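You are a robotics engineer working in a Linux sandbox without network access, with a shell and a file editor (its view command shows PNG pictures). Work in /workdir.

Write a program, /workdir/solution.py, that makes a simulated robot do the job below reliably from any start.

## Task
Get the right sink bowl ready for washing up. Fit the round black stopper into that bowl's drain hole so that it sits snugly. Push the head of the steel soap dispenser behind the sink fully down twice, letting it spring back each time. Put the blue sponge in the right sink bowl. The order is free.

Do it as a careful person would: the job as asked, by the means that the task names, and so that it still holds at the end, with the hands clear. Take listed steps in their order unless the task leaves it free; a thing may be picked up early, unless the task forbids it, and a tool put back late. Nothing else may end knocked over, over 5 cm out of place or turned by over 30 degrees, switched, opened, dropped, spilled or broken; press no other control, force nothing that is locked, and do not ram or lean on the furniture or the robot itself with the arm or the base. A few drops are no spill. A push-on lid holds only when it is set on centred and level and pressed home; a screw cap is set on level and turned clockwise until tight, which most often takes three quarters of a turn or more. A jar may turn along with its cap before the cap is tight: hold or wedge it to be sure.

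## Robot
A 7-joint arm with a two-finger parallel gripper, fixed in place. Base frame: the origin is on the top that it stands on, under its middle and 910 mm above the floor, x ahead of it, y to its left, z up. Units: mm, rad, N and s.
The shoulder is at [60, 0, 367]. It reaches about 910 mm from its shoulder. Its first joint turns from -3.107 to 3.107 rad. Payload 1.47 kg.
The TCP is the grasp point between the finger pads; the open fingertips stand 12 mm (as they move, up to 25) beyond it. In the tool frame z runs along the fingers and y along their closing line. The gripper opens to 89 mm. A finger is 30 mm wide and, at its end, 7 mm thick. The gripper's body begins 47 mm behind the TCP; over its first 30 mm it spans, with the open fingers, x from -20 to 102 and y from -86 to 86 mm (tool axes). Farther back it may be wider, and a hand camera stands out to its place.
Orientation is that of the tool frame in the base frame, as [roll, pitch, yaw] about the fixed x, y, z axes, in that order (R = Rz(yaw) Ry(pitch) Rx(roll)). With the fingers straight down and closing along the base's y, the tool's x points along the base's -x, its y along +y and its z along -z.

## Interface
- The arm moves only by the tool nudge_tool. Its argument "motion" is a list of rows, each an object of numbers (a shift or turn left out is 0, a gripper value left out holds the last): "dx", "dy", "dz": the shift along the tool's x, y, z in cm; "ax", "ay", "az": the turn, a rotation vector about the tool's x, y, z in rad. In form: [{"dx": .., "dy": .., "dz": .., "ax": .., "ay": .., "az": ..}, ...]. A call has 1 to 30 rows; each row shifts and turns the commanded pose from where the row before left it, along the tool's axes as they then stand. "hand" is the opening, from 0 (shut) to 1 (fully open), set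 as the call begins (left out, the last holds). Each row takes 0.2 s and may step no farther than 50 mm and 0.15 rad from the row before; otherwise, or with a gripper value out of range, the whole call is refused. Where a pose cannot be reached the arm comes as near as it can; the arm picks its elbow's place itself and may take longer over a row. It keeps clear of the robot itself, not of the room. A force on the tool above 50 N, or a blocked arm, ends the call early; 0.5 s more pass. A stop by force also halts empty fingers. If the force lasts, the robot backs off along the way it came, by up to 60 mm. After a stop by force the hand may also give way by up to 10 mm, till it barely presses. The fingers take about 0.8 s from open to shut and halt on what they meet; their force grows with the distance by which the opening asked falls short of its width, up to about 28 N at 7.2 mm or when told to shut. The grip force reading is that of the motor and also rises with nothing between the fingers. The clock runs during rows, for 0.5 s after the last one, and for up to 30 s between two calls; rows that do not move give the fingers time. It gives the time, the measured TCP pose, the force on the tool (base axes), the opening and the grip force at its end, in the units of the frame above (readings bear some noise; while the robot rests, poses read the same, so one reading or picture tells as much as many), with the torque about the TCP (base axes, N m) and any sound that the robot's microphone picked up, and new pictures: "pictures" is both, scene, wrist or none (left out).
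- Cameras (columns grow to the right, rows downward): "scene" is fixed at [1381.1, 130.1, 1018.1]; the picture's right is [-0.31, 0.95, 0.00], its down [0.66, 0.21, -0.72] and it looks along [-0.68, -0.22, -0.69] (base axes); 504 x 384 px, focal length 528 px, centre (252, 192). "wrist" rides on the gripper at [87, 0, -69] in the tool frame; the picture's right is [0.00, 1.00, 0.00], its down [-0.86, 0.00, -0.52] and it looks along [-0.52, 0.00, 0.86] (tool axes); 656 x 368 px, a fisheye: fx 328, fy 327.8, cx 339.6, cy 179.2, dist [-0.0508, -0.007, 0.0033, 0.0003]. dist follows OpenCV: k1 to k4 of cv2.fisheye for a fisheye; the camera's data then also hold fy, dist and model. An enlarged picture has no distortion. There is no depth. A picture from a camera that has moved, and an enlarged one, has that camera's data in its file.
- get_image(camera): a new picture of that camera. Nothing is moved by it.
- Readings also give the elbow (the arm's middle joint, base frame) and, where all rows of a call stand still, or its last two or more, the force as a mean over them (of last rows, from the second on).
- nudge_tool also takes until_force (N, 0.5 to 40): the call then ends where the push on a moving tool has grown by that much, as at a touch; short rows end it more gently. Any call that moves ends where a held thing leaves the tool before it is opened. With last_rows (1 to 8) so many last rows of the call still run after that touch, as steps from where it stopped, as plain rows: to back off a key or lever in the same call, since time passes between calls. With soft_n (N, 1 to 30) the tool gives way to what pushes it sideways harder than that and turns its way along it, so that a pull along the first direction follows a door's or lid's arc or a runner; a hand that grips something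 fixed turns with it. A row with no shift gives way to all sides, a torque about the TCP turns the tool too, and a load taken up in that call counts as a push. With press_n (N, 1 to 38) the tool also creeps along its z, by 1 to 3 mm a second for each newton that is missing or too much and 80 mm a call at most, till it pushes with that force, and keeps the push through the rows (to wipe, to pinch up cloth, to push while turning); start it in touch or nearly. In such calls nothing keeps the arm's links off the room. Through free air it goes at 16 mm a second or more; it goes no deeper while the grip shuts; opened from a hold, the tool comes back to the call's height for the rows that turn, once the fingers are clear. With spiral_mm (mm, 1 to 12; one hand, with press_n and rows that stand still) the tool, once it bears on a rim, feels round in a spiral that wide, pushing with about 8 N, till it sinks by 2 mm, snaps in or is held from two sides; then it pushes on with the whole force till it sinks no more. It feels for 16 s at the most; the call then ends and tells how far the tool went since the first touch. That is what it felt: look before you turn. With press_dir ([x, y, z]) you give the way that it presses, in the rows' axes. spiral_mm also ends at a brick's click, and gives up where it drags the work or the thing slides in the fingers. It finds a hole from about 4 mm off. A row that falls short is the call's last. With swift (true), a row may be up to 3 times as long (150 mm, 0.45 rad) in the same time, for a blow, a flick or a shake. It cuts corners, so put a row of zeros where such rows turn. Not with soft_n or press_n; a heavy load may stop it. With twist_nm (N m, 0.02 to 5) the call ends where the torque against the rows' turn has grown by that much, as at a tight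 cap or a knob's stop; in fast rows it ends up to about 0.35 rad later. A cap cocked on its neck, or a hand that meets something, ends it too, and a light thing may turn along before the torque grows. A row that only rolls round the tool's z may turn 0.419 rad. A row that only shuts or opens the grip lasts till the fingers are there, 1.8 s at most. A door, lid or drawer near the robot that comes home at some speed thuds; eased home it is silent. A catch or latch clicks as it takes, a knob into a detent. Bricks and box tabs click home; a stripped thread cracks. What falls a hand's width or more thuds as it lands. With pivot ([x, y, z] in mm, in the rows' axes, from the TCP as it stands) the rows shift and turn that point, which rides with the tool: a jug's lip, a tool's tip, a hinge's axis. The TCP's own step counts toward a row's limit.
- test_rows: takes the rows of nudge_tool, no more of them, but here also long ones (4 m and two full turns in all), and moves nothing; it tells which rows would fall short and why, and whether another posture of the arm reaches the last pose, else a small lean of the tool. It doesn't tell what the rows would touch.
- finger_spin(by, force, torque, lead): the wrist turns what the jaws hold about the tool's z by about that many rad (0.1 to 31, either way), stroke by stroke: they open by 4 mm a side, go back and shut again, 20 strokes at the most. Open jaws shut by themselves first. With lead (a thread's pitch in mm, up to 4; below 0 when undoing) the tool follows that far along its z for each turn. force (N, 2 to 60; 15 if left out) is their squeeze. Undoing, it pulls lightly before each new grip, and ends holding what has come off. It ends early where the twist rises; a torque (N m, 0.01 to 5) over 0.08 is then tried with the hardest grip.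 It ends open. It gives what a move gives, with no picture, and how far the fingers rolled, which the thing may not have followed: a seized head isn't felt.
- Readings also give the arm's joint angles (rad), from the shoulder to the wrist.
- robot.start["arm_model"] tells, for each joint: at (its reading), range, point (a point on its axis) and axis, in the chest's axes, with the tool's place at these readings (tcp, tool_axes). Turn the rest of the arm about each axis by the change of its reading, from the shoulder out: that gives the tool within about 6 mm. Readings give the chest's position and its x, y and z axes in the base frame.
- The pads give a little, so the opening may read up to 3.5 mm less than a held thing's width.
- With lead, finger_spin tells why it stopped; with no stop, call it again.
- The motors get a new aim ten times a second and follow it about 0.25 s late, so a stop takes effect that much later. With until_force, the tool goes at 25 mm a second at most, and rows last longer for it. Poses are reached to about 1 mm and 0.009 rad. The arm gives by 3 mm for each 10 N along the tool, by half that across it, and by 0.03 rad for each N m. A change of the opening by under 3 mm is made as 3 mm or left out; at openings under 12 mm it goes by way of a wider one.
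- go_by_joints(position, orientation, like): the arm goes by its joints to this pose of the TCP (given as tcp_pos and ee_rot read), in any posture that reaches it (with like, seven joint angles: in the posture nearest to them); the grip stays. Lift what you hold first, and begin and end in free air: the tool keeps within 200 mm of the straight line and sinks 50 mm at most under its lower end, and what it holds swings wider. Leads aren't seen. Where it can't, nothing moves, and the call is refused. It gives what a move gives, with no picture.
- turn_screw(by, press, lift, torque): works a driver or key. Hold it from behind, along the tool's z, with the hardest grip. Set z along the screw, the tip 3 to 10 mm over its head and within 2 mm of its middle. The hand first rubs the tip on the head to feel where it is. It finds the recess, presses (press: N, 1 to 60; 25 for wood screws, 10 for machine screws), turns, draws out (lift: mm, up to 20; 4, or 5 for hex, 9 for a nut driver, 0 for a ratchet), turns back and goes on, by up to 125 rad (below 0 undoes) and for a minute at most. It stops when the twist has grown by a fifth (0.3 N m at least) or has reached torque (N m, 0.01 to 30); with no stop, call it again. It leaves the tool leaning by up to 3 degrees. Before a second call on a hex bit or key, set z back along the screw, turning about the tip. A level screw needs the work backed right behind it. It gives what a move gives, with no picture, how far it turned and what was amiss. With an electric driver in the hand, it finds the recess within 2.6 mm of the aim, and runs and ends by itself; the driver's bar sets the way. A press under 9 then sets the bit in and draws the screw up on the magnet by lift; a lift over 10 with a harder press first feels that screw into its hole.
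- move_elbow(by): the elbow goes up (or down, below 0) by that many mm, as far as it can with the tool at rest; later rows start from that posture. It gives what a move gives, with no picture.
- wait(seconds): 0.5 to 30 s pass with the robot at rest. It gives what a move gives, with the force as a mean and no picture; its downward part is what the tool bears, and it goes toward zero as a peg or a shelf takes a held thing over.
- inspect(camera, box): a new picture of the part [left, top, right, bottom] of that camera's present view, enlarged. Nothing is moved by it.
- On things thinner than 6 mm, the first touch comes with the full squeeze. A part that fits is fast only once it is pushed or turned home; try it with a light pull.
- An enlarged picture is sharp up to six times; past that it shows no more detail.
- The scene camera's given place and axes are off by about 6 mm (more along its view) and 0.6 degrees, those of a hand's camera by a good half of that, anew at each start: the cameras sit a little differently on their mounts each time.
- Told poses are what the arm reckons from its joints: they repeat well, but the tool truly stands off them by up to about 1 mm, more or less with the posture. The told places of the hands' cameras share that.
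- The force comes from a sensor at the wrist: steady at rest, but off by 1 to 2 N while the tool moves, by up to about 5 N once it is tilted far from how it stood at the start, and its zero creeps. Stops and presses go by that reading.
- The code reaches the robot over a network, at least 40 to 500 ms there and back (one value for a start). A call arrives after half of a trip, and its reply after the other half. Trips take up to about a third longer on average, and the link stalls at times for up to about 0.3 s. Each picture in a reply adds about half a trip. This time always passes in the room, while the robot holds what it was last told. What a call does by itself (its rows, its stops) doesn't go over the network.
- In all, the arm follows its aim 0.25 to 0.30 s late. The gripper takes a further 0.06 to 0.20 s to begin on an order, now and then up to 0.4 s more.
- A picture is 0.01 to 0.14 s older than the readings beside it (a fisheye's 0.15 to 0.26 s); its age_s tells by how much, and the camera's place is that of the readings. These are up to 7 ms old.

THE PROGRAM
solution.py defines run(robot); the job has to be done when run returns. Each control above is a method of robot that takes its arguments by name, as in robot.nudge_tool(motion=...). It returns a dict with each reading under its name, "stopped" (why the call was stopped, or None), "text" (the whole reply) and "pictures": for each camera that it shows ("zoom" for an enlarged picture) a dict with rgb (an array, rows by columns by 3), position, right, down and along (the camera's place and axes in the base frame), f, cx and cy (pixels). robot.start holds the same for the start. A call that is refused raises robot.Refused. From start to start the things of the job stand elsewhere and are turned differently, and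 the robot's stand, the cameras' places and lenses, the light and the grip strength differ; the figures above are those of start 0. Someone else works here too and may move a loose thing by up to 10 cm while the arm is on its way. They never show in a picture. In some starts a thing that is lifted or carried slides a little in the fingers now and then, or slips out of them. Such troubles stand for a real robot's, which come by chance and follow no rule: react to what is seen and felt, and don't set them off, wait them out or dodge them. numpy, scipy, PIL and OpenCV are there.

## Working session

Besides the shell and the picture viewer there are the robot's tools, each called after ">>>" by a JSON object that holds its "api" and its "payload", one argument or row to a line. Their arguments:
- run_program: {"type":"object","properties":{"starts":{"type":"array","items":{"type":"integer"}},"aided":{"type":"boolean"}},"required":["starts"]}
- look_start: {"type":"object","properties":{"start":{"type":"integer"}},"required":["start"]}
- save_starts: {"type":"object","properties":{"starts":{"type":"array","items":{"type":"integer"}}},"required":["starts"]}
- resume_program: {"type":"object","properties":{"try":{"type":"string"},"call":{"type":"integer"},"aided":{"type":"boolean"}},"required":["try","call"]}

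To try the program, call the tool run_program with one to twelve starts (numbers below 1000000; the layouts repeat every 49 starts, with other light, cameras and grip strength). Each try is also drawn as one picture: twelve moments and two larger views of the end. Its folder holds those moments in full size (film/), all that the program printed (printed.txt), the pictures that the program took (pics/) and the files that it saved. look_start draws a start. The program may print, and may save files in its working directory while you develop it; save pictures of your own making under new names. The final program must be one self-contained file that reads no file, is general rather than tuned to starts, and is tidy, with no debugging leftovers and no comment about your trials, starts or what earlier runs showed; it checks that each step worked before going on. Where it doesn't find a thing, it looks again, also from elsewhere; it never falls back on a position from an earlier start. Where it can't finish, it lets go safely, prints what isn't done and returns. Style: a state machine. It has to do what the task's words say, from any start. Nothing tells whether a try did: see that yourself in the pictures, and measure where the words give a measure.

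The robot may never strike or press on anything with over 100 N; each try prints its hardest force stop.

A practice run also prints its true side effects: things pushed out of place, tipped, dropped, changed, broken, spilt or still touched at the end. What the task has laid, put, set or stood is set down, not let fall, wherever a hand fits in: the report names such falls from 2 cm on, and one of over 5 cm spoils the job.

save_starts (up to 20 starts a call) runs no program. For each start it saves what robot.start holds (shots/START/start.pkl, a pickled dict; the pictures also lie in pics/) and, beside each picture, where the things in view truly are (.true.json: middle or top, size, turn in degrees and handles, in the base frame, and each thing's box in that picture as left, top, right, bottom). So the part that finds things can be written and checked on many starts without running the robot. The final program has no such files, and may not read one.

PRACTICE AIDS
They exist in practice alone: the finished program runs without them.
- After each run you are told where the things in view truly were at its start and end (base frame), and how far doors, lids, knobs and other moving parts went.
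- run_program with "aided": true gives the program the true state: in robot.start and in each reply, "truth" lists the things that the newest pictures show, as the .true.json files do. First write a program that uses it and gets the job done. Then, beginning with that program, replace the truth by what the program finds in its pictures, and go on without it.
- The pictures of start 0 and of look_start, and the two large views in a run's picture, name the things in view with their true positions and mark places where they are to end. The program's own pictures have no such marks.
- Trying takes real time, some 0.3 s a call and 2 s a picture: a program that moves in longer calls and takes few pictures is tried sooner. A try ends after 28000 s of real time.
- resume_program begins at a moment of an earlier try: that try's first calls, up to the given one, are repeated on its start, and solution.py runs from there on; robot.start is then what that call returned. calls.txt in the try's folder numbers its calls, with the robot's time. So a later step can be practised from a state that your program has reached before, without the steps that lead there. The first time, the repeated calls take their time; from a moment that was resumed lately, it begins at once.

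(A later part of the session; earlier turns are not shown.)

>>> {"api": "run_program", "payload": {
  "starts": [312,313,314,315,316,317,318,319,320,321,322,323],
  "aided": false
}}

```text
start 312: the program ran to its end; ended at 195 s after 110 calls; force stops 0; side effects: none; picture: runs/034_start312/film.png
truly, at the start (base frame, mm): sink stopper middle [485.0, 63.0, 9.0], turned -162.0 degrees; disposer mouth top [621.0, -202.0, -238.0], turned 180.0 degrees; soap pump middle [635.0, -421.0, 81.0], slid to -0.0 (shut 0.0, open 14.0); scrub sponge middle [731.0, -392.0, 10.0]; right sink bowl top [627.0, -176.0, -224.0], turned 180.0 degrees; lid middle [215.0, -535.0, 202.0], turned -168.0 degrees; disposer button middle [275.0, -380.0, 13.0], slid to -0.0 (shut 0.0, open 6.0); round trivet middle [326.0, -188.0, 3.0], turned 180.0 degrees; dirty mug middle [165.0, -200.0, 48.0], turned 35.0 degrees; washing-up liquid middle [215.0, -535.0, 104.0], turned -168.0 degrees
truly, at the end (base frame, mm): sink stopper middle [620.0, -201.0, -228.0], turned -160.0 degrees; disposer mouth top [621.0, -202.0, -238.0], turned 180.0 degrees; soap pump middle [635.0, -421.0, 81.0], slid to -0.0 (shut 0.0, open 14.0); scrub sponge middle [605.0, -100.0, -214.0]; right sink bowl top [627.0, -176.0, -224.0], turned 180.0 degrees; round trivet middle [326.0, -188.0, 3.0], turned 180.0 degrees; tap spout middle [823.0, -332.0, 315.0], turned to 0.0 degrees (shut -50.0, open 50.0); soap dish middle [492.0, -412.0, 10.0], turned 180.0 degrees; soap pump collar middle [619.0, -426.0, 49.0], turned to 0.2 degrees (shut 0.0, open 70.0); dirty mug middle [165.0, -200.0, 48.0], turned 35.0 degrees; disposer button middle [275.0, -380.0, 13.0], slid to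 -0.0 (shut 0.0, open 6.0)
truly, parts that move: soap pump slides from 0 (shut) to 14 (open) mm: -0 at the start, -0 to 14 on the way, -0 at the end; disposer button slides from 0 (shut) to 6 (open) mm: -0 at the start, -0 to -0 on the way, -0 at the end; tap spout turns from -50 (shut) to 50 (open) degrees: 0 at the start, 0 to 0 on the way, 0 at the end; tap lever turns from 0 (shut) to 30 (open) degrees: 0 at the start, 0 to 0 on the way, 0 at the end; soap pump collar turns from 0 (shut) to 70 (open) degrees: 0 at the start, 0 to 0.2 on the way, 0.2 at the end; tap heat knob turns from 0 (shut) to 60 (open) degrees: 0 at the start, 0 to 0 on the way, 0 at the end; disposer plate turns from 0 (shut) to 360 (open) degrees: 0 at the start, 0 to 0 on the way, 0 at the end; right sink cupboard door turns from 0 (shut) to 100 (open) degrees: 0 at the start, 0 to 0 on the way, 0 at the end
Done: the stopper is seated, the pump pressed twice, the sponge in the bowl.

start 313: the program ran to its end; ended at 229 s after 125 calls; force stops 0; side effects: none; picture: runs/034_start313/film.png
truly, at the start (base frame, mm): sink stopper middle [644.0, 69.0, 9.0], turned 2.0 degrees; disposer mouth top [571.0, -202.0, -238.0], turned 180.0 degrees; soap pump middle [585.0, -421.0, 81.0], slid to -0.0 (shut 0.0, open 14.0); scrub sponge middle [681.0, -392.0, 10.0]; right sink bowl top [577.0, -176.0, -224.0], turned 180.0 degrees
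truly, at the end (base frame, mm): sink stopper middle [570.0, -201.0, -228.0], turned 4.0 degrees; disposer mouth top [571.0, -202.0, -238.0], turned 180.0 degrees; soap pump middle [585.0, -421.0, 81.0], slid to -0.0 (shut 0.0, open 14.0); scrub sponge middle [636.0, -109.0, -214.0]; right sink bowl top [577.0, -176.0, -224.0], turned 180.0 degrees; round trivet middle [276.0, -188.0, 3.0], turned 180.0 degrees; tap spout middle [773.0, -332.0, 315.0], turned to 0.0 degrees (shut -50.0, open 50.0); soap dish middle [442.0, -412.0, 10.0], turned 180.0 degrees; soap pump collar middle [569.0, -426.0, 49.0], turned to 0.0 degrees (shut 0.0, open 70.0); dirty mug middle [115.0, -200.0, 48.0], turned 35.0 degrees; disposer button middle [225.0, -380.0, 13.0], slid to -0.0 (shut 0.0, open 6.0)
truly, parts that move: soap pump slides from 0 (shut) to 14 (open) mm: -0 at the start, -0 to 14 on the way, -0 at the end; tap spout turns from -50 (shut) to 50 (open) degrees: 0 at the start, 0 to 0 on the way, 0 at the end; tap lever turns from 0 (shut) to 30 (open) degrees: 0 at the start, 0 to 0 on the way, 0 at the end; soap pump collar turns from 0 (shut) to 70 (open) degrees: 0 at the start, 0 to 0 on the way, 0 at the end; tap heat knob turns from 0 (shut) to 60 (open) degrees: 0 at the start, 0 to 0 on the way, 0 at the end; disposer button slides from 0 (shut) to 6 (open) mm: -0 at the start, -0 to -0 on the way, -0 at the end; disposer plate turns from 0 (shut) to 360 (open) degrees: 0 at the start, 0 to 0 on the way, 0 at the end; right sink cupboard door turns from 0 (shut) to 100 (open) degrees: 0 at the start, 0 to 0 on the way, 0 at the end
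grip_stopper: the stopper is no longer where it was
Done: the stopper is seated, the pump pressed twice, the sponge in the bowl.

start 314: the program ran to its end; ended at 240 s after 134 calls; force stops 0; side effects: none; picture: runs/034_start314/film.png
truly, at the start (base frame, mm): sink stopper middle [792.0, 61.0, 9.0], turned -37.0 degrees; disposer mouth top [571.0, -202.0, -238.0], turned -180.0 degrees; soap pump middle [585.0, -420.0, 81.0], slid to -0.0 (shut 0.0, open 14.0); scrub sponge middle [681.0, -392.0, 10.0]; right sink bowl top [577.0, -175.0, -224.0], turned -180.0 degrees
truly, at the end (base frame, mm): sink stopper middle [573.0, -201.0, -228.0], turned -37.0 degrees; disposer mouth top [571.0, -202.0, -238.0], turned -180.0 degrees; soap pump middle [585.0, -420.0, 81.0], slid to -0.0 (shut 0.0, open 14.0); scrub sponge middle [639.0, -111.0, -214.0]; right sink bowl top [577.0, -175.0, -224.0], turned -180.0 degrees; round trivet middle [277.0, -188.0, 3.0], turned -180.0 degrees; tap spout middle [773.0, -332.0, 315.0], turned to 0.0 degrees (shut -50.0, open 50.0); soap dish middle [443.0, -412.0, 10.0], turned -180.0 degrees; soap pump collar middle [569.0, -426.0, 49.0], turned to 0.0 degrees (shut 0.0, open 70.0); dirty mug middle [115.0, -200.0, 48.0], turned 35.0 degrees; disposer button middle [225.0, -380.0, 13.0], slid to -0.0 (shut 0.0, open 6.0)
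truly, parts that move: soap pump slides from 0 (shut) to 14 (open) mm: -0 at the start, -0 to 14 on the way, -0 at the end; tap spout turns from -50 (shut) to 50 (open) degrees: 0 at the start, 0 to 0 on the way, 0 at the end; tap lever turns from 0 (shut) to 30 (open) degrees: 0 at the start, 0 to 0 on the way, 0 at the end; soap pump collar turns from 0 (shut) to 70 (open) degrees: 0 at the start, 0 to 0 on the way, 0 at the end; tap heat knob turns from 0 (shut) to 60 (open) degrees: 0 at the start, 0 to 0 on the way, 0 at the end; disposer button slides from 0 (shut) to 6 (open) mm: -0 at the start, -0 to -0 on the way, -0 at the end; disposer plate turns from 0 (shut) to 360 (open) degrees: 0 at the start, 0 to 0 on the way, 0 at the end; right sink cupboard door turns from 0 (shut) to 100 (open) degrees: 0 at the start, 0 to 0 on the way, 0 at the end
grip_stopper: the stopper is no longer where it was
Done: the stopper is seated, the pump pressed twice, the sponge in the bowl.

start 315: the program ran to its end; ended at 169 s after 105 calls; force stops 0; side effects: none; picture: runs/034_start315/film.png
truly, at the start (base frame, mm): sink stopper middle [567.0, 85.0, 9.0], turned -172.0 degrees; disposer mouth top [521.0, -202.0, -238.0], turned 180.0 degrees; soap pump middle [535.0, -421.0, 81.0], slid to -0.0 (shut 0.0, open 14.0); scrub sponge middle [631.0, -392.0, 10.0]; right sink bowl top [527.0, -176.0, -224.0], turned 180.0 degrees; tap spout middle [723.0, -332.0, 315.0], turned to 0.0 degrees (shut -50.0, open 50.0)
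truly, at the end (base frame, mm): sink stopper middle [520.0, -203.0, -228.0], turned -179.0 degrees; disposer mouth top [521.0, -202.0, -238.0], turned 180.0 degrees; soap pump middle [535.0, -421.0, 81.0], slid to -0.0 (shut 0.0, open 14.0); scrub sponge middle [585.0, -114.0, -214.0]; right sink bowl top [527.0, -176.0, -224.0], turned 180.0 degrees; round trivet middle [226.0, -188.0, 3.0], turned 180.0 degrees; tap spout middle [723.0, -332.0, 315.0], turned to 0.0 degrees (shut -50.0, open 50.0); soap dish middle [392.0, -412.0, 10.0], turned 180.0 degrees; soap pump collar middle [519.0, -426.0, 49.0], turned to 0.2 degrees (shut 0.0, open 70.0); dirty mug middle [65.0, -200.0, 48.0], turned 35.0 degrees; disposer button middle [175.0, -380.0, 13.0], slid to -0.0 (shut 0.0, open 6.0)
truly, parts that move: soap pump slides from 0 (shut) to 14 (open) mm: -0 at the start, -0 to 14 on the way, -0 at the end; tap spout turns from -50 (shut) to 50 (open) degrees: 0 at the start, 0 to 0 on the way, 0 at the end; tap lever turns from 0 (shut) to 30 (open) degrees: 0 at the start, 0 to 0 on the way, 0 at the end; soap pump collar turns from 0 (shut) to 70 (open) degrees: 0 at the start, 0 to 0.3 on the way, 0.2 at the end; tap heat knob turns from 0 (shut) to 60 (open) degrees: 0 at the start, 0 to 0 on the way, 0 at the end; disposer button slides from 0 (shut) to 6 (open) mm: -0 at the start, -0 to -0 on the way, -0 at the end; disposer plate turns from 0 (shut) to 360 (open) degrees: 0 at the start, 0 to 0 on the way, 0 at the end; right sink cupboard door turns from 0 (shut) to 100 (open) degrees: 0 at the start, 0 to 0 on the way, 0 at the end
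Done: the stopper is seated, the pump pressed twice, the sponge in the bowl.

start 316: the program ran to its end; ended at 185 s after 122 calls; force stops 0; side effects: none; picture: runs/034_start316/film.png
truly, at the start (base frame, mm): sink stopper middle [780.0, 46.0, 9.0], turned 96.0 degrees; disposer mouth top [571.0, -202.0, -238.0], turned -180.0 degrees; soap pump middle [585.0, -420.0, 81.0], slid to -0.0 (shut 0.0, open 14.0); scrub sponge middle [681.0, -392.0, 10.0]; right sink bowl top [577.0, -175.0, -224.0], turned -180.0 degrees; lid middle [165.0, -535.0, 202.0], turned -168.0 degrees; round trivet middle [277.0, -188.0, 3.0], turned -180.0 degrees; disposer button middle [225.0, -380.0, 13.0], slid to -0.0 (shut 0.0, open 6.0); soap dish middle [443.0, -412.0, 10.0], turned -180.0 degrees; dirty mug middle [115.0, -200.0, 48.0], turned 35.0 degrees; soap pump collar middle [569.0, -426.0, 49.0], turned to 0.0 degrees (shut 0.0, open 70.0); tap spout middle [773.0, -332.0, 315.0], turned to 0.0 degrees (shut -50.0, open 50.0); washing-up liquid middle [165.0, -535.0, 104.0], turned -168.0 degrees
truly, at the end (base frame, mm): sink stopper middle [571.0, -203.0, -228.0], turned 96.0 degrees; disposer mouth top [571.0, -202.0, -238.0], turned -180.0 degrees; soap pump middle [585.0, -420.0, 81.0], slid to -0.0 (shut 0.0, open 14.0); scrub sponge middle [636.0, -115.0, -214.0]; right sink bowl top [577.0, -175.0, -224.0], turned -180.0 degrees; round trivet middle [277.0, -188.0, 3.0], turned -180.0 degrees; tap spout middle [773.0, -332.0, 315.0], turned to 0.0 degrees (shut -50.0, open 50.0); soap dish middle [443.0, -412.0, 10.0], turned -180.0 degrees; soap pump collar middle [569.0, -426.0, 49.0], turned to 0.1 degrees (shut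 0.0, open 70.0); dirty mug middle [115.0, -200.0, 48.0], turned 35.0 degrees; disposer button middle [225.0, -380.0, 13.0], slid to -0.0 (shut 0.0, open 6.0)
truly, parts that move: soap pump slides from 0 (shut) to 14 (open) mm: -0 at the start, -0 to 14 on the way, -0 at the end; disposer button slides from 0 (shut) to 6 (open) mm: -0 at the start, -0 to -0 on the way, -0 at the end; soap pump collar turns from 0 (shut) to 70 (open) degrees: 0 at the start, 0 to 0.1 on the way, 0.1 at the end; tap spout turns from -50 (shut) to 50 (open) degrees: 0 at the start, 0 to 0 on the way, 0 at the end; tap lever turns from 0 (shut) to 30 (open) degrees: 0 at the start, 0 to 0 on the way, 0 at the end; tap heat knob turns from 0 (shut) to 60 (open) degrees: 0 at the start, 0 to 0 on the way, 0 at the end; disposer plate turns from 0 (shut) to 360 (open) degrees: 0 at the start, 0 to 0 on the way, 0 at the end
Done: the stopper is seated, the pump pressed twice, the sponge in the bowl.

start 317: the program ran to its end; ended at 176 s after 102 calls; force stops 0; side effects: none; picture: runs/034_start317/film.png
truly, at the start (base frame, mm): sink stopper middle [315.0, 25.0, 9.0], turned 125.0 degrees; disposer mouth top [521.0, -202.0, -238.0], turned 180.0 degrees; soap pump middle [535.0, -421.0, 81.0], slid to -0.0 (shut 0.0, open 14.0); scrub sponge middle [631.0, -392.0, 10.0]; right sink bowl top [527.0, -176.0, -224.0], turned 180.0 degrees
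truly, at the end (base frame, mm): sink stopper middle [521.0, -203.0, -228.0], turned 125.0 degrees; disposer mouth top [521.0, -202.0, -238.0], turned 180.0 degrees; soap pump middle [535.0, -421.0, 81.0], slid to -0.0 (shut 0.0, open 14.0); scrub sponge middle [586.0, -115.0, -214.0]; right sink bowl top [527.0, -176.0, -224.0], turned 180.0 degrees; round trivet middle [226.0, -188.0, 3.0], turned 180.0 degrees; tap spout middle [723.0, -332.0, 315.0], turned to 0.0 degrees (shut -50.0, open 50.0); soap dish middle [392.0, -412.0, 10.0], turned 180.0 degrees; soap pump collar middle [519.0, -426.0, 49.0], turned to 0.0 degrees (shut 0.0, open 70.0); dirty mug middle [65.0, -200.0, 48.0], turned 35.0 degrees; disposer button middle [175.0, -380.0, 13.0], slid to -0.0 (shut 0.0, open 6.0)
truly, parts that move: soap pump slides from 0 (shut) to 14 (open) mm: -0 at the start, -0 to 14 on the way, -0 at the end; tap spout turns from -50 (shut) to 50 (open) degrees: 0 at the start, 0 to 0 on the way, 0 at the end; tap lever turns from 0 (shut) to 30 (open) degrees: 0 at the start, 0 to 0 on the way, 0 at the end; soap pump collar turns from 0 (shut) to 70 (open) degrees: 0 at the start, 0 to 0 on the way, 0 at the end; tap heat knob turns from 0 (shut) to 60 (open) degrees: 0 at the start, 0 to 0 on the way, 0 at the end; disposer button slides from 0 (shut) to 6 (open) mm: -0 at the start, -0 to -0 on the way, -0 at the end; disposer plate turns from 0 (shut) to 360 (open) degrees: 0 at the start, 0 to 0 on the way, 0 at the end; dishwasher program dial turns from 0 (shut) to 240 (open) degrees: 0 at the start, 0 to 0 on the way, 0 at the end
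Done: the stopper is seated, the pump pressed twice, the sponge in the bowl.

start 318: the program ran to its end; ended at 293 s after 184 calls; force stops 0; side effects: none; picture: runs/034_start318/film.png
truly, at the start (base frame, mm): sink stopper middle [513.0, 75.0, 9.0], turned 116.0 degrees; disposer mouth top [621.0, -202.0, -238.0], turned 180.0 degrees; soap pump middle [635.0, -421.0, 81.0], slid to -0.0 (shut 0.0, open 14.0); scrub sponge middle [731.0, -392.0, 10.0]; right sink bowl top [627.0, -176.0, -224.0], turned 180.0 degrees; lid middle [215.0, -535.0, 202.0], turned -168.0 degrees; dirty mug middle [165.0, -200.0, 48.0], turned 35.0 degrees; disposer button middle [275.0, -380.0, 13.0], slid to -0.0 (shut 0.0, open 6.0); round trivet middle [326.0, -188.0, 3.0], turned 180.0 degrees
truly, at the end (base frame, mm): sink stopper middle [620.0, -202.0, -228.0], turned 170.0 degrees; disposer mouth top [621.0, -202.0, -238.0], turned 180.0 degrees; soap pump middle [635.0, -421.0, 81.0], slid to -0.0 (shut 0.0, open 14.0); scrub sponge middle [606.0, -98.0, -214.0]; right sink bowl top [627.0, -176.0, -224.0], turned 180.0 degrees; round trivet middle [326.0, -188.0, 3.0], turned 180.0 degrees; tap spout middle [823.0, -332.0, 315.0], turned to 0.0 degrees (shut -50.0, open 50.0); soap dish middle [492.0, -412.0, 10.0], turned 180.0 degrees; soap pump collar middle [619.0, -426.0, 49.0], turned to 0.0 degrees (shut 0.0, open 70.0); dirty mug middle [165.0, -200.0, 48.0], turned 35.0 degrees; disposer button middle [275.0, -380.0, 13.0], slid to -0.0 (shut 0.0, open 6.0)
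truly, parts that move: soap pump slides from 0 (shut) to 14 (open) mm: -0 at the start, -0 to 14 on the way, -0 at the end; disposer button slides from 0 (shut) to 6 (open) mm: -0 at the start, -0 to -0 on the way, -0 at the end; tap spout turns from -50 (shut) to 50 (open) degrees: 0 at the start, 0 to 0 on the way, 0 at the end; tap lever turns from 0 (shut) to 30 (open) degrees: 0 at the start, 0 to 0 on the way, 0 at the end; soap pump collar turns from 0 (shut) to 70 (open) degrees: 0 at the start, 0 to 0 on the way, 0 at the end; tap heat knob turns from 0 (shut) to 60 (open) degrees: 0 at the start, 0 to 0 on the way, 0 at the end; disposer plate turns from 0 (shut) to 360 (open) degrees: 0 at the start, 0 to 0 on the way, 0 at the end; right sink cupboard door turns from 0 (shut) to 100 (open) degrees: 0 at the start, 0 to 0 on the way, 0 at the end
carry_stopper: a move was cut short (stopped in row 8: the held thing left the tool; the commanded pose is now the measured one)
turn_stopper: a move was cut short (stopped in row 7: the held thing left the tool; the commanded pose is now the measured one)
turn_stopper: a move was cut short (stopped in row 5: the held thing left the tool; the commanded pose is now the measured one)
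turn_stopper: a move was cut short (stopped in row 8: the held thing left the tool; the commanded pose is now the measured one)
Done: the stopper is seated, the pump pressed twice, the sponge in the bowl.

start 319: the program ran to its end; ended at 160 s after 105 calls; force stops 0; side effects: none; picture: runs/034_start319/film.png
truly, at the start (base frame, mm): sink stopper middle [380.0, 23.0, 9.0], turned -138.0 degrees; disposer mouth top [571.0, -202.0, -238.0], turned 180.0 degrees; soap pump middle [585.0, -421.0, 81.0], slid to -0.0 (shut 0.0, open 14.0); scrub sponge middle [681.0, -392.0, 10.0]; right sink bowl top [577.0, -176.0, -224.0], turned 180.0 degrees; tap spout middle [773.0, -332.0, 315.0], turned to 0.0 degrees (shut -50.0, open 50.0); round trivet middle [276.0, -188.0, 3.0], turned 180.0 degrees
truly, at the end (base frame, mm): sink stopper middle [569.0, -202.0, -228.0], turned -138.0 degrees; disposer mouth top [571.0, -202.0, -238.0], turned 180.0 degrees; soap pump middle [585.0, -421.0, 81.0], slid to -0.0 (shut 0.0, open 14.0); scrub sponge middle [635.0, -113.0, -214.0]; right sink bowl top [577.0, -176.0, -224.0], turned 180.0 degrees; round trivet middle [276.0, -188.0, 3.0], turned 180.0 degrees; tap spout middle [773.0, -332.0, 315.0], turned to 0.0 degrees (shut -50.0, open 50.0); soap dish middle [442.0, -412.0, 10.0], turned 180.0 degrees; soap pump collar middle [569.0, -426.0, 49.0], turned to 0.1 degrees (shut 0.0, open 70.0); dirty mug middle [115.0, -200.0, 48.0], turned 35.0 degrees; disposer button middle [225.0, -380.0, 13.0], slid to -0.0 (shut 0.0, open 6.0)
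truly, parts that move: soap pump slides from 0 (shut) to 14 (open) mm: -0 at the start, -0 to 14 on the way, -0 at the end; tap spout turns from -50 (shut) to 50 (open) degrees: 0 at the start, 0 to 0 on the way, 0 at the end; soap pump collar turns from 0 (shut) to 70 (open) degrees: 0 at the start, 0 to 0.1 on the way, 0.1 at the end; tap lever turns from 0 (shut) to 30 (open) degrees: 0 at the start, 0 to 0 on the way, 0 at the end; tap heat knob turns from 0 (shut) to 60 (open) degrees: 0 at the start, 0 to 0 on the way, 0 at the end; disposer button slides from 0 (shut) to 6 (open) mm: -0 at the start, -0 to -0 on the way, -0 at the end; disposer plate turns from 0 (shut) to 360 (open) degrees: 0 at the start, 0 to 0 on the way, 0 at the end; right sink cupboard door turns from 0 (shut) to 100 (open) degrees: 0 at the start, 0 to 0 on the way, 0 at the end
Done: the stopper is seated, the pump pressed twice, the sponge in the bowl.

start 320: the program ran to its end; ended at 196 s after 104 calls; force stops 0; side effects: none; picture: runs/034_start320/film.png
truly, at the start (base frame, mm): sink stopper middle [743.0, 74.0, 9.0], turned -165.0 degrees; disposer mouth top [571.0, -202.0, -238.0], turned 180.0 degrees; soap pump middle [585.0, -421.0, 81.0], slid to -0.0 (shut 0.0, open 14.0); scrub sponge middle [681.0, -392.0, 10.0]; right sink bowl top [577.0, -176.0, -224.0], turned 180.0 degrees; round trivet middle [276.0, -188.0, 3.0], turned 180.0 degrees; tap spout middle [773.0, -332.0, 315.0], turned to 0.0 degrees (shut -50.0, open 50.0)
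truly, at the end (base frame, mm): sink stopper middle [570.0, -202.0, -228.0], turned -165.0 degrees; disposer mouth top [571.0, -202.0, -238.0], turned 180.0 degrees; soap pump middle [585.0, -421.0, 81.0], slid to -0.0 (shut 0.0, open 14.0); scrub sponge middle [637.0, -110.0, -214.0]; right sink bowl top [577.0, -176.0, -224.0], turned 180.0 degrees; round trivet middle [276.0, -188.0, 3.0], turned 180.0 degrees; tap spout middle [773.0, -332.0, 315.0], turned to 0.0 degrees (shut -50.0, open 50.0); soap dish middle [442.0, -412.0, 10.0], turned 180.0 degrees; soap pump collar middle [569.0, -426.0, 49.0], turned to 0.1 degrees (shut 0.0, open 70.0); dirty mug middle [115.0, -200.0, 48.0], turned 35.0 degrees; disposer button middle [225.0, -380.0, 13.0], slid to -0.0 (shut 0.0, open 6.0)
truly, parts that move: soap pump slides from 0 (shut) to 14 (open) mm: -0 at the start, -0 to 14 on the way, -0 at the end; tap spout turns from -50 (shut) to 50 (open) degrees: 0 at the start, 0 to 0 on the way, 0 at the end; tap lever turns from 0 (shut) to 30 (open) degrees: 0 at the start, 0 to 0 on the way, 0 at the end; soap pump collar turns from 0 (shut) to 70 (open) degrees: 0 at the start, 0 to 0.1 on the way, 0.1 at the end; tap heat knob turns from 0 (shut) to 60 (open) degrees: 0 at the start, 0 to 0 on the way, 0 at the end; disposer button slides from 0 (shut) to 6 (open) mm: -0 at the start, -0 to -0 on the way, -0 at the end; disposer plate turns from 0 (shut) to 360 (open) degrees: 0 at the start, 0 to 0 on the way, 0 at the end; right sink cupboard door turns from 0 (shut) to 100 (open) degrees: 0 at the start, 0 to 0 on the way, 0 at the end
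Done: the stopper is seated, the pump pressed twice, the sponge in the bowl.

start 321: the program ran to its end; ended at 238 s after 156 calls; force stops 0; side effects: none; picture: runs/034_start321/film.png
truly, at the start (base frame, mm): sink stopper middle [536.0, 77.0, 9.0], turned -85.0 degrees; disposer mouth top [571.0, -202.0, -238.0], turned -180.0 degrees; soap pump middle [585.0, -420.0, 81.0], slid to -0.0 (shut 0.0, open 14.0); scrub sponge middle [681.0, -392.0, 10.0]; right sink bowl top [577.0, -175.0, -224.0], turned -180.0 degrees; tap spout middle [773.0, -332.0, 315.0], turned to 0.0 degrees (shut -50.0, open 50.0); soap pump collar middle [569.0, -426.0, 49.0], turned to 0.0 degrees (shut 0.0, open 70.0)
truly, at the end (base frame, mm): sink stopper middle [570.0, -202.0, -228.0], turned -84.0 degrees; disposer mouth top [571.0, -202.0, -238.0], turned -180.0 degrees; soap pump middle [585.0, -420.0, 81.0], slid to -0.0 (shut 0.0, open 14.0); scrub sponge middle [636.0, -110.0, -214.0]; right sink bowl top [577.0, -175.0, -224.0], turned -180.0 degrees; round trivet middle [277.0, -188.0, 3.0], turned -180.0 degrees; tap spout middle [773.0, -332.0, 315.0], turned to 0.0 degrees (shut -50.0, open 50.0); soap dish middle [443.0, -412.0, 10.0], turned -180.0 degrees; soap pump collar middle [569.0, -426.0, 49.0], turned to 0.1 degrees (shut 0.0, open 70.0); dirty mug middle [115.0, -200.0, 48.0], turned 35.0 degrees; disposer button middle [225.0, -380.0, 13.0], slid to -0.0 (shut 0.0, open 6.0)
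truly, parts that move: soap pump slides from 0 (shut) to 14 (open) mm: -0 at the start, -0 to 14 on the way, -0 at the end; tap spout turns from -50 (shut) to 50 (open) degrees: 0 at the start, 0 to 0 on the way, 0 at the end; soap pump collar turns from 0 (shut) to 70 (open) degrees: 0 at the start, 0 to 0.2 on the way, 0.1 at the end; tap lever turns from 0 (shut) to 30 (open) degrees: 0 at the start, 0 to 0 on the way, 0 at the end; tap heat knob turns from 0 (shut) to 60 (open) degrees: 0 at the start, 0 to 0 on the way, 0 at the end; disposer button slides from 0 (shut) to 6 (open) mm: -0 at the start, -0 to -0 on the way, -0 at the end; disposer plate turns from 0 (shut) to 360 (open) degrees: 0 at the start, 0 to 0 on the way, 0 at the end
Done: the stopper is seated, the pump pressed twice, the sponge in the bowl.

start 322: the program ran to its end; ended at 193 s after 114 calls; force stops 0; side effects: none; picture: runs/034_start322/film.png
truly, at the start (base frame, mm): sink stopper middle [567.0, 70.0, 9.0], turned -85.0 degrees; disposer mouth top [521.0, -202.0, -238.0], turned -180.0 degrees; soap pump middle [535.0, -420.0, 81.0], slid to -0.0 (shut 0.0, open 14.0); scrub sponge middle [631.0, -392.0, 10.0]; right sink bowl top [527.0, -175.0, -224.0], turned -180.0 degrees; tap spout middle [723.0, -332.0, 315.0], turned to 0.0 degrees (shut -50.0, open 50.0); soap pump collar middle [519.0, -426.0, 49.0], turned to 0.0 degrees (shut 0.0, open 70.0); round trivet middle [227.0, -188.0, 3.0], turned -180.0 degrees; soap dish middle [393.0, -412.0, 10.0], turned -180.0 degrees; tap lever middle [723.0, -366.0, 122.0], turned to 0.0 degrees (shut 0.0, open 30.0)
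truly, at the end (base frame, mm): sink stopper middle [521.0, -202.0, -228.0], turned -86.0 degrees; disposer mouth top [521.0, -202.0, -238.0], turned -180.0 degrees; soap pump middle [535.0, -420.0, 81.0], slid to -0.0 (shut 0.0, open 14.0); scrub sponge middle [587.0, -112.0, -214.0]; right sink bowl top [527.0, -175.0, -224.0], turned -180.0 degrees; round trivet middle [227.0, -188.0, 3.0], turned -180.0 degrees; tap spout middle [723.0, -332.0, 315.0], turned to 0.0 degrees (shut -50.0, open 50.0); soap dish middle [393.0, -412.0, 10.0], turned -180.0 degrees; soap pump collar middle [519.0, -426.0, 49.0], turned to 0.1 degrees (shut 0.0, open 70.0); dirty mug middle [65.0, -200.0, 48.0], turned 35.0 degrees; disposer button middle [175.0, -380.0, 13.0], slid to -0.0 (shut 0.0, open 6.0)
truly, parts that move: soap pump slides from 0 (shut) to 14 (open) mm: -0 at the start, -0 to 14 on the way, -0 at the end; tap spout turns from -50 (shut) to 50 (open) degrees: 0 at the start, 0 to 0 on the way, 0 at the end; soap pump collar turns from 0 (shut) to 70 (open) degrees: 0 at the start, 0 to 0.1 on the way, 0.1 at the end; tap lever turns from 0 (shut) to 30 (open) degrees: 0 at the start, 0 to 0 on the way, 0 at the end; tap heat knob turns from 0 (shut) to 60 (open) degrees: 0 at the start, 0 to 0 on the way, 0 at the end; disposer button slides from 0 (shut) to 6 (open) mm: -0 at the start, -0 to -0 on the way, -0 at the end; disposer plate turns from 0 (shut) to 360 (open) degrees: 0 at the start, 0 to 0 on the way, 0 at the end; right sink cupboard door turns from 0 (shut) to 100 (open) degrees: 0 at the start, 0 to 0 on the way, 0 at the end
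grip_stopper: the stopper is no longer where it was
Done: the stopper is seated, the pump pressed twice, the sponge in the bowl.

start 323: the program ran to its end; ended at 207 s after 108 calls; force stops 0; side effects: none; picture: runs/034_start323/film.png
truly, at the start (base frame, mm): sink stopper middle [483.0, 46.0, 9.0], turned -83.0 degrees; disposer mouth top [571.0, -202.0, -238.0], turned 180.0 degrees; soap pump middle [585.0, -421.0, 81.0], slid to -0.0 (shut 0.0, open 14.0); scrub sponge middle [681.0, -392.0, 10.0]; right sink bowl top [577.0, -176.0, -224.0], turned 180.0 degrees; round trivet middle [276.0, -188.0, 3.0], turned 180.0 degrees
truly, at the end (base frame, mm): sink stopper middle [571.0, -202.0, -228.0], turned -82.0 degrees; disposer mouth top [571.0, -202.0, -238.0], turned 180.0 degrees; soap pump middle [585.0, -421.0, 81.0], slid to -0.0 (shut 0.0, open 14.0); scrub sponge middle [635.0, -112.0, -214.0]; right sink bowl top [577.0, -176.0, -224.0], turned 180.0 degrees; round trivet middle [276.0, -188.0, 3.0], turned 180.0 degrees; tap spout middle [773.0, -332.0, 315.0], turned to 0.0 degrees (shut -50.0, open 50.0); soap dish middle [442.0, -412.0, 10.0], turned 180.0 degrees; soap pump collar middle [569.0, -426.0, 49.0], turned to 0.1 degrees (shut 0.0, open 70.0); dirty mug middle [115.0, -200.0, 48.0], turned 35.0 degrees; disposer button middle [225.0, -380.0, 13.0], slid to -0.0 (shut 0.0, open 6.0)
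truly, parts that move: soap pump slides from 0 (shut) to 14 (open) mm: -0 at the start, -0 to 14 on the way, -0 at the end; tap spout turns from -50 (shut) to 50 (open) degrees: 0 at the start, 0 to 0 on the way, 0 at the end; tap lever turns from 0 (shut) to 30 (open) degrees: 0 at the start, 0 to 0 on the way, 0 at the end; soap pump collar turns from 0 (shut) to 70 (open) degrees: 0 at the start, 0 to 0.2 on the way, 0.1 at the end; tap heat knob turns from 0 (shut) to 60 (open) degrees: 0 at the start, 0 to 0 on the way, 0 at the end; disposer button slides from 0 (shut) to 6 (open) mm: -0 at the start, -0 to -0 on the way, -0 at the end; disposer plate turns from 0 (shut) to 360 (open) degrees: 0 at the start, 0 to 0 on the way, 0 at the end
Done: the stopper is seated, the pump pressed twice, the sponge in the bowl.
```

View /workdir/runs/034_start318/film.png

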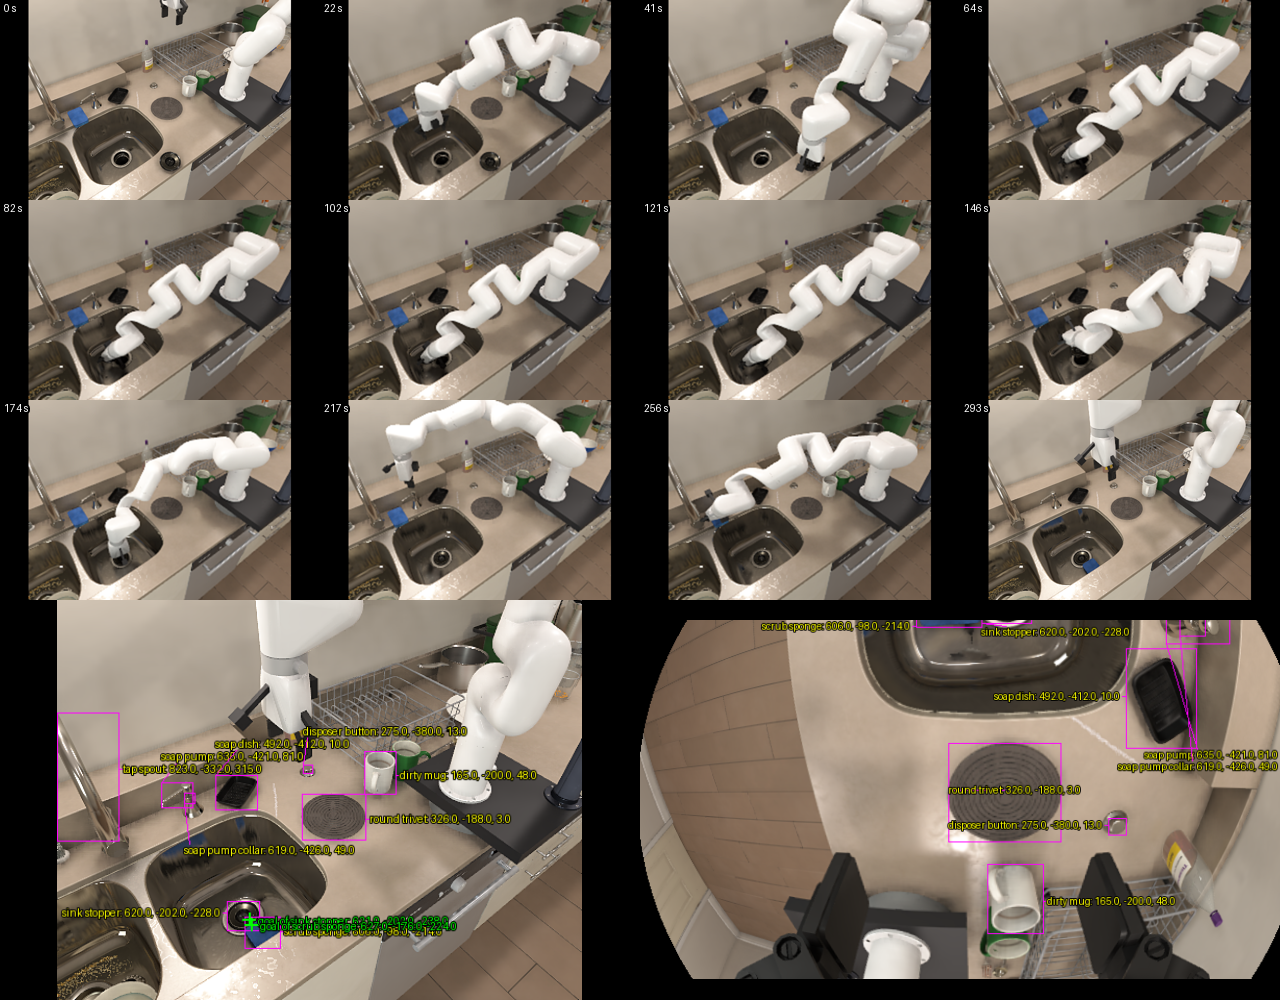

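```bash
cd /workdir && cmp solution.py good_v033.py && echo same; ls runs/034_start318 runs/034_start318/film runs/034_start318/pics; cat runs/034_start318/printed.txt; cut -c1-220 runs/034_start318/calls.txt | sed -n 15,125p
```

```text
same
runs/034_start318:
calls.txt
film
film.png
pics
printed.txt
solution.py

runs/034_start318/film:
00_0s.png
01_22s.png
02_41s.png
03_64s.png
04_82s.png
05_102s.png
06_121s.png
07_146s.png
08_174s.png
09_217s.png
10_256s.png
11_293s.png

runs/034_start318/pics:
000_scene.json
000_scene.png
000_wrist.json
000_wrist.png
005_wrist.json
005_wrist.png
007_wrist.json
007_wrist.png
008_zoom.json
008_zoom.png
011_wrist.json
011_wrist.png
012_zoom.json
012_zoom.png
014_wrist.json
014_wrist.png
015_zoom.json
015_zoom.png
018_wrist.json
018_wrist.png
019_zoom.json
019_zoom.png
021_wrist.json
021_wrist.png
022_zoom.json
022_zoom.png
025_wrist.json
025_wrist.png
026_zoom.json
026_zoom.png
028_wrist.json
028_wrist.png
029_zoom.json
029_zoom.png
032_wrist.json
032_wrist.png
033_zoom.json
033_zoom.png
046_wrist.json
046_wrist.png
047_zoom.json
047_zoom.png
049_wrist.json
049_wrist.png
050_zoom.json
050_zoom.png
063_wrist.json
063_wrist.png
064_zoom.json
064_zoom.png
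067_wrist.json
067_wrist.png
068_zoom.json
068_zoom.png
080_wrist.json
080_wrist.png
081_zoom.json
081_zoom.png
082_zoom.json
082_zoom.png
085_wrist.json
085_wrist.png
086_zoom.json
086_zoom.png
098_wrist.json
098_wrist.png
099_zoom.json
099_zoom.png
100_zoom.json
100_zoom.png
103_wrist.json
103_wrist.png
104_zoom.json
104_zoom.png
120_wrist.json
120_wrist.png
121_zoom.json
121_zoom.png
123_wrist.json
123_wrist.png
124_zoom.json
124_zoom.png
127_wrist.json
127_wrist.png
128_zoom.json
128_zoom.png
145_wrist.json
145_wrist.png
146_zoom.json
146_zoom.png
148_wrist.json
148_wrist.png
149_zoom.json
149_zoom.png
152_wrist.json
152_wrist.png
153_zoom.json
153_zoom.png
171_wrist.json
171_wrist.png
172_zoom.json
172_zoom.png
190_wrist.json
190_wrist.png
191_zoom.json
191_zoom.png
193_wrist.json
193_wrist.png
195_wrist.json
195_wrist.png
196_zoom.json
196_zoom.png
198_wrist.json
198_wrist.png
212_wrist.json
212_wrist.png
213_zoom.json
213_zoom.png
215_wrist.json
215_wrist.png
216_zoom.json
216_zoom.png
carry_stopper: a move was cut short (stopped in row 8: the held thing left the tool; the commanded pose is now the measured one)
turn_stopper: a move was cut short (stopped in row 7: the held thing left the tool; the commanded pose is now the measured one)
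turn_stopper: a move was cut short (stopped in row 5: the held thing left the tool; the commanded pose is now the measured one)
turn_stopper: a move was cut short (stopped in row 8: the held thing left the tool; the commanded pose is now the measured one)
Done: the stopper is seated, the pump pressed twice, the sponge in the bowl.
15 21.8 s get_image
16 22.0 s inspect
17 23.4 s nudge_tool
18 23.5 s get_image
19 23.7 s inspect
20 29.5 s nudge_tool
21 29.6 s get_image
22 30.0 s inspect
23 33.3 s nudge_tool
24 33.4 s get_image
25 33.6 s inspect
26 35.4 s nudge_tool
27 35.5 s get_image
28 35.7 s inspect
29 37.1 s nudge_tool
30 40.7 s nudge_tool
31 42.4 s nudge_tool
32 43.9 s nudge_tool
33 46.0 s nudge_tool
34 47.6 s wait
35 49.3 s nudge_tool
36 50.7 s nudge_tool
37 52.4 s nudge_tool
38 52.5 s get_image
39 52.9 s inspect
40 55.9 s nudge_tool
41 56.0 s get_image
42 56.2 s inspect
43 58.7 s nudge_tool
44 59.8 s nudge_tool
45 62.6 s nudge_tool
46 64.3 s nudge_tool
47 66.2 s nudge_tool
48 67.8 s wait
49 69.7 s nudge_tool
50 71.1 s nudge_tool
51 73.0 s nudge_tool
52 73.2 s get_image
53 73.5 s inspect
54 75.4 s nudge_tool
55 75.5 s get_image
56 75.7 s inspect
57 78.2 s nudge_tool
58 79.2 s nudge_tool
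59 81.9 s nudge_tool
60 83.8 s nudge_tool
61 85.3 s nudge_tool
62 86.9 s wait
63 88.5 s nudge_tool
64 90.0 s nudge_tool
65 92.5 s nudge_tool
66 92.6 s get_image
67 92.9 s inspect
68 93.2 s inspect
69 95.0 s nudge_tool
70 95.1 s get_image
71 95.3 s inspect
72 97.8 s nudge_tool
73 98.8 s nudge_tool
74 101.5 s nudge_tool
75 103.2 s nudge_tool
76 105.3 s nudge_tool
77 106.9 s wait
78 108.6 s nudge_tool
79 110.0 s nudge_tool
80 111.9 s nudge_tool
81 112.0 s get_image
82 112.4 s inspect
83 112.8 s inspect
84 114.6 s nudge_tool
85 114.7 s get_image
86 114.9 s inspect
87 117.4 s nudge_tool
88 118.4 s nudge_tool
89 121.1 s nudge_tool
90 122.8 s nudge_tool
91 129.4 s nudge_tool
92 136.3 s nudge_tool
93 137.1 s nudge_tool
94 140.3 s nudge_tool
95 142.0 s nudge_tool
96 145.6 s nudge_tool
97 149.1 s nudge_tool
98 149.2 s get_image
99 149.6 s inspect
100 151.5 s nudge_tool
101 151.6 s get_image
102 151.8 s inspect
103 156.4 s nudge_tool
104 156.5 s get_image
105 156.7 s inspect
106 158.1 s nudge_tool
107 161.7 s nudge_tool
108 163.3 s nudge_tool
109 164.8 s nudge_tool
110 166.1 s nudge_tool
111 167.1 s nudge_tool
112 171.1 s nudge_tool
113 173.9 s nudge_tool
114 174.9 s nudge_tool
115 176.0 s nudge_tool
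116 177.8 s nudge_tool
117 179.5 s nudge_tool
118 183.2 s nudge_tool
119 183.3 s get_image
120 183.5 s inspect
121 188.0 s nudge_tool
122 188.1 s get_image
123 188.3 s inspect
124 194.3 s nudge_tool
125 194.4 s get_image
```

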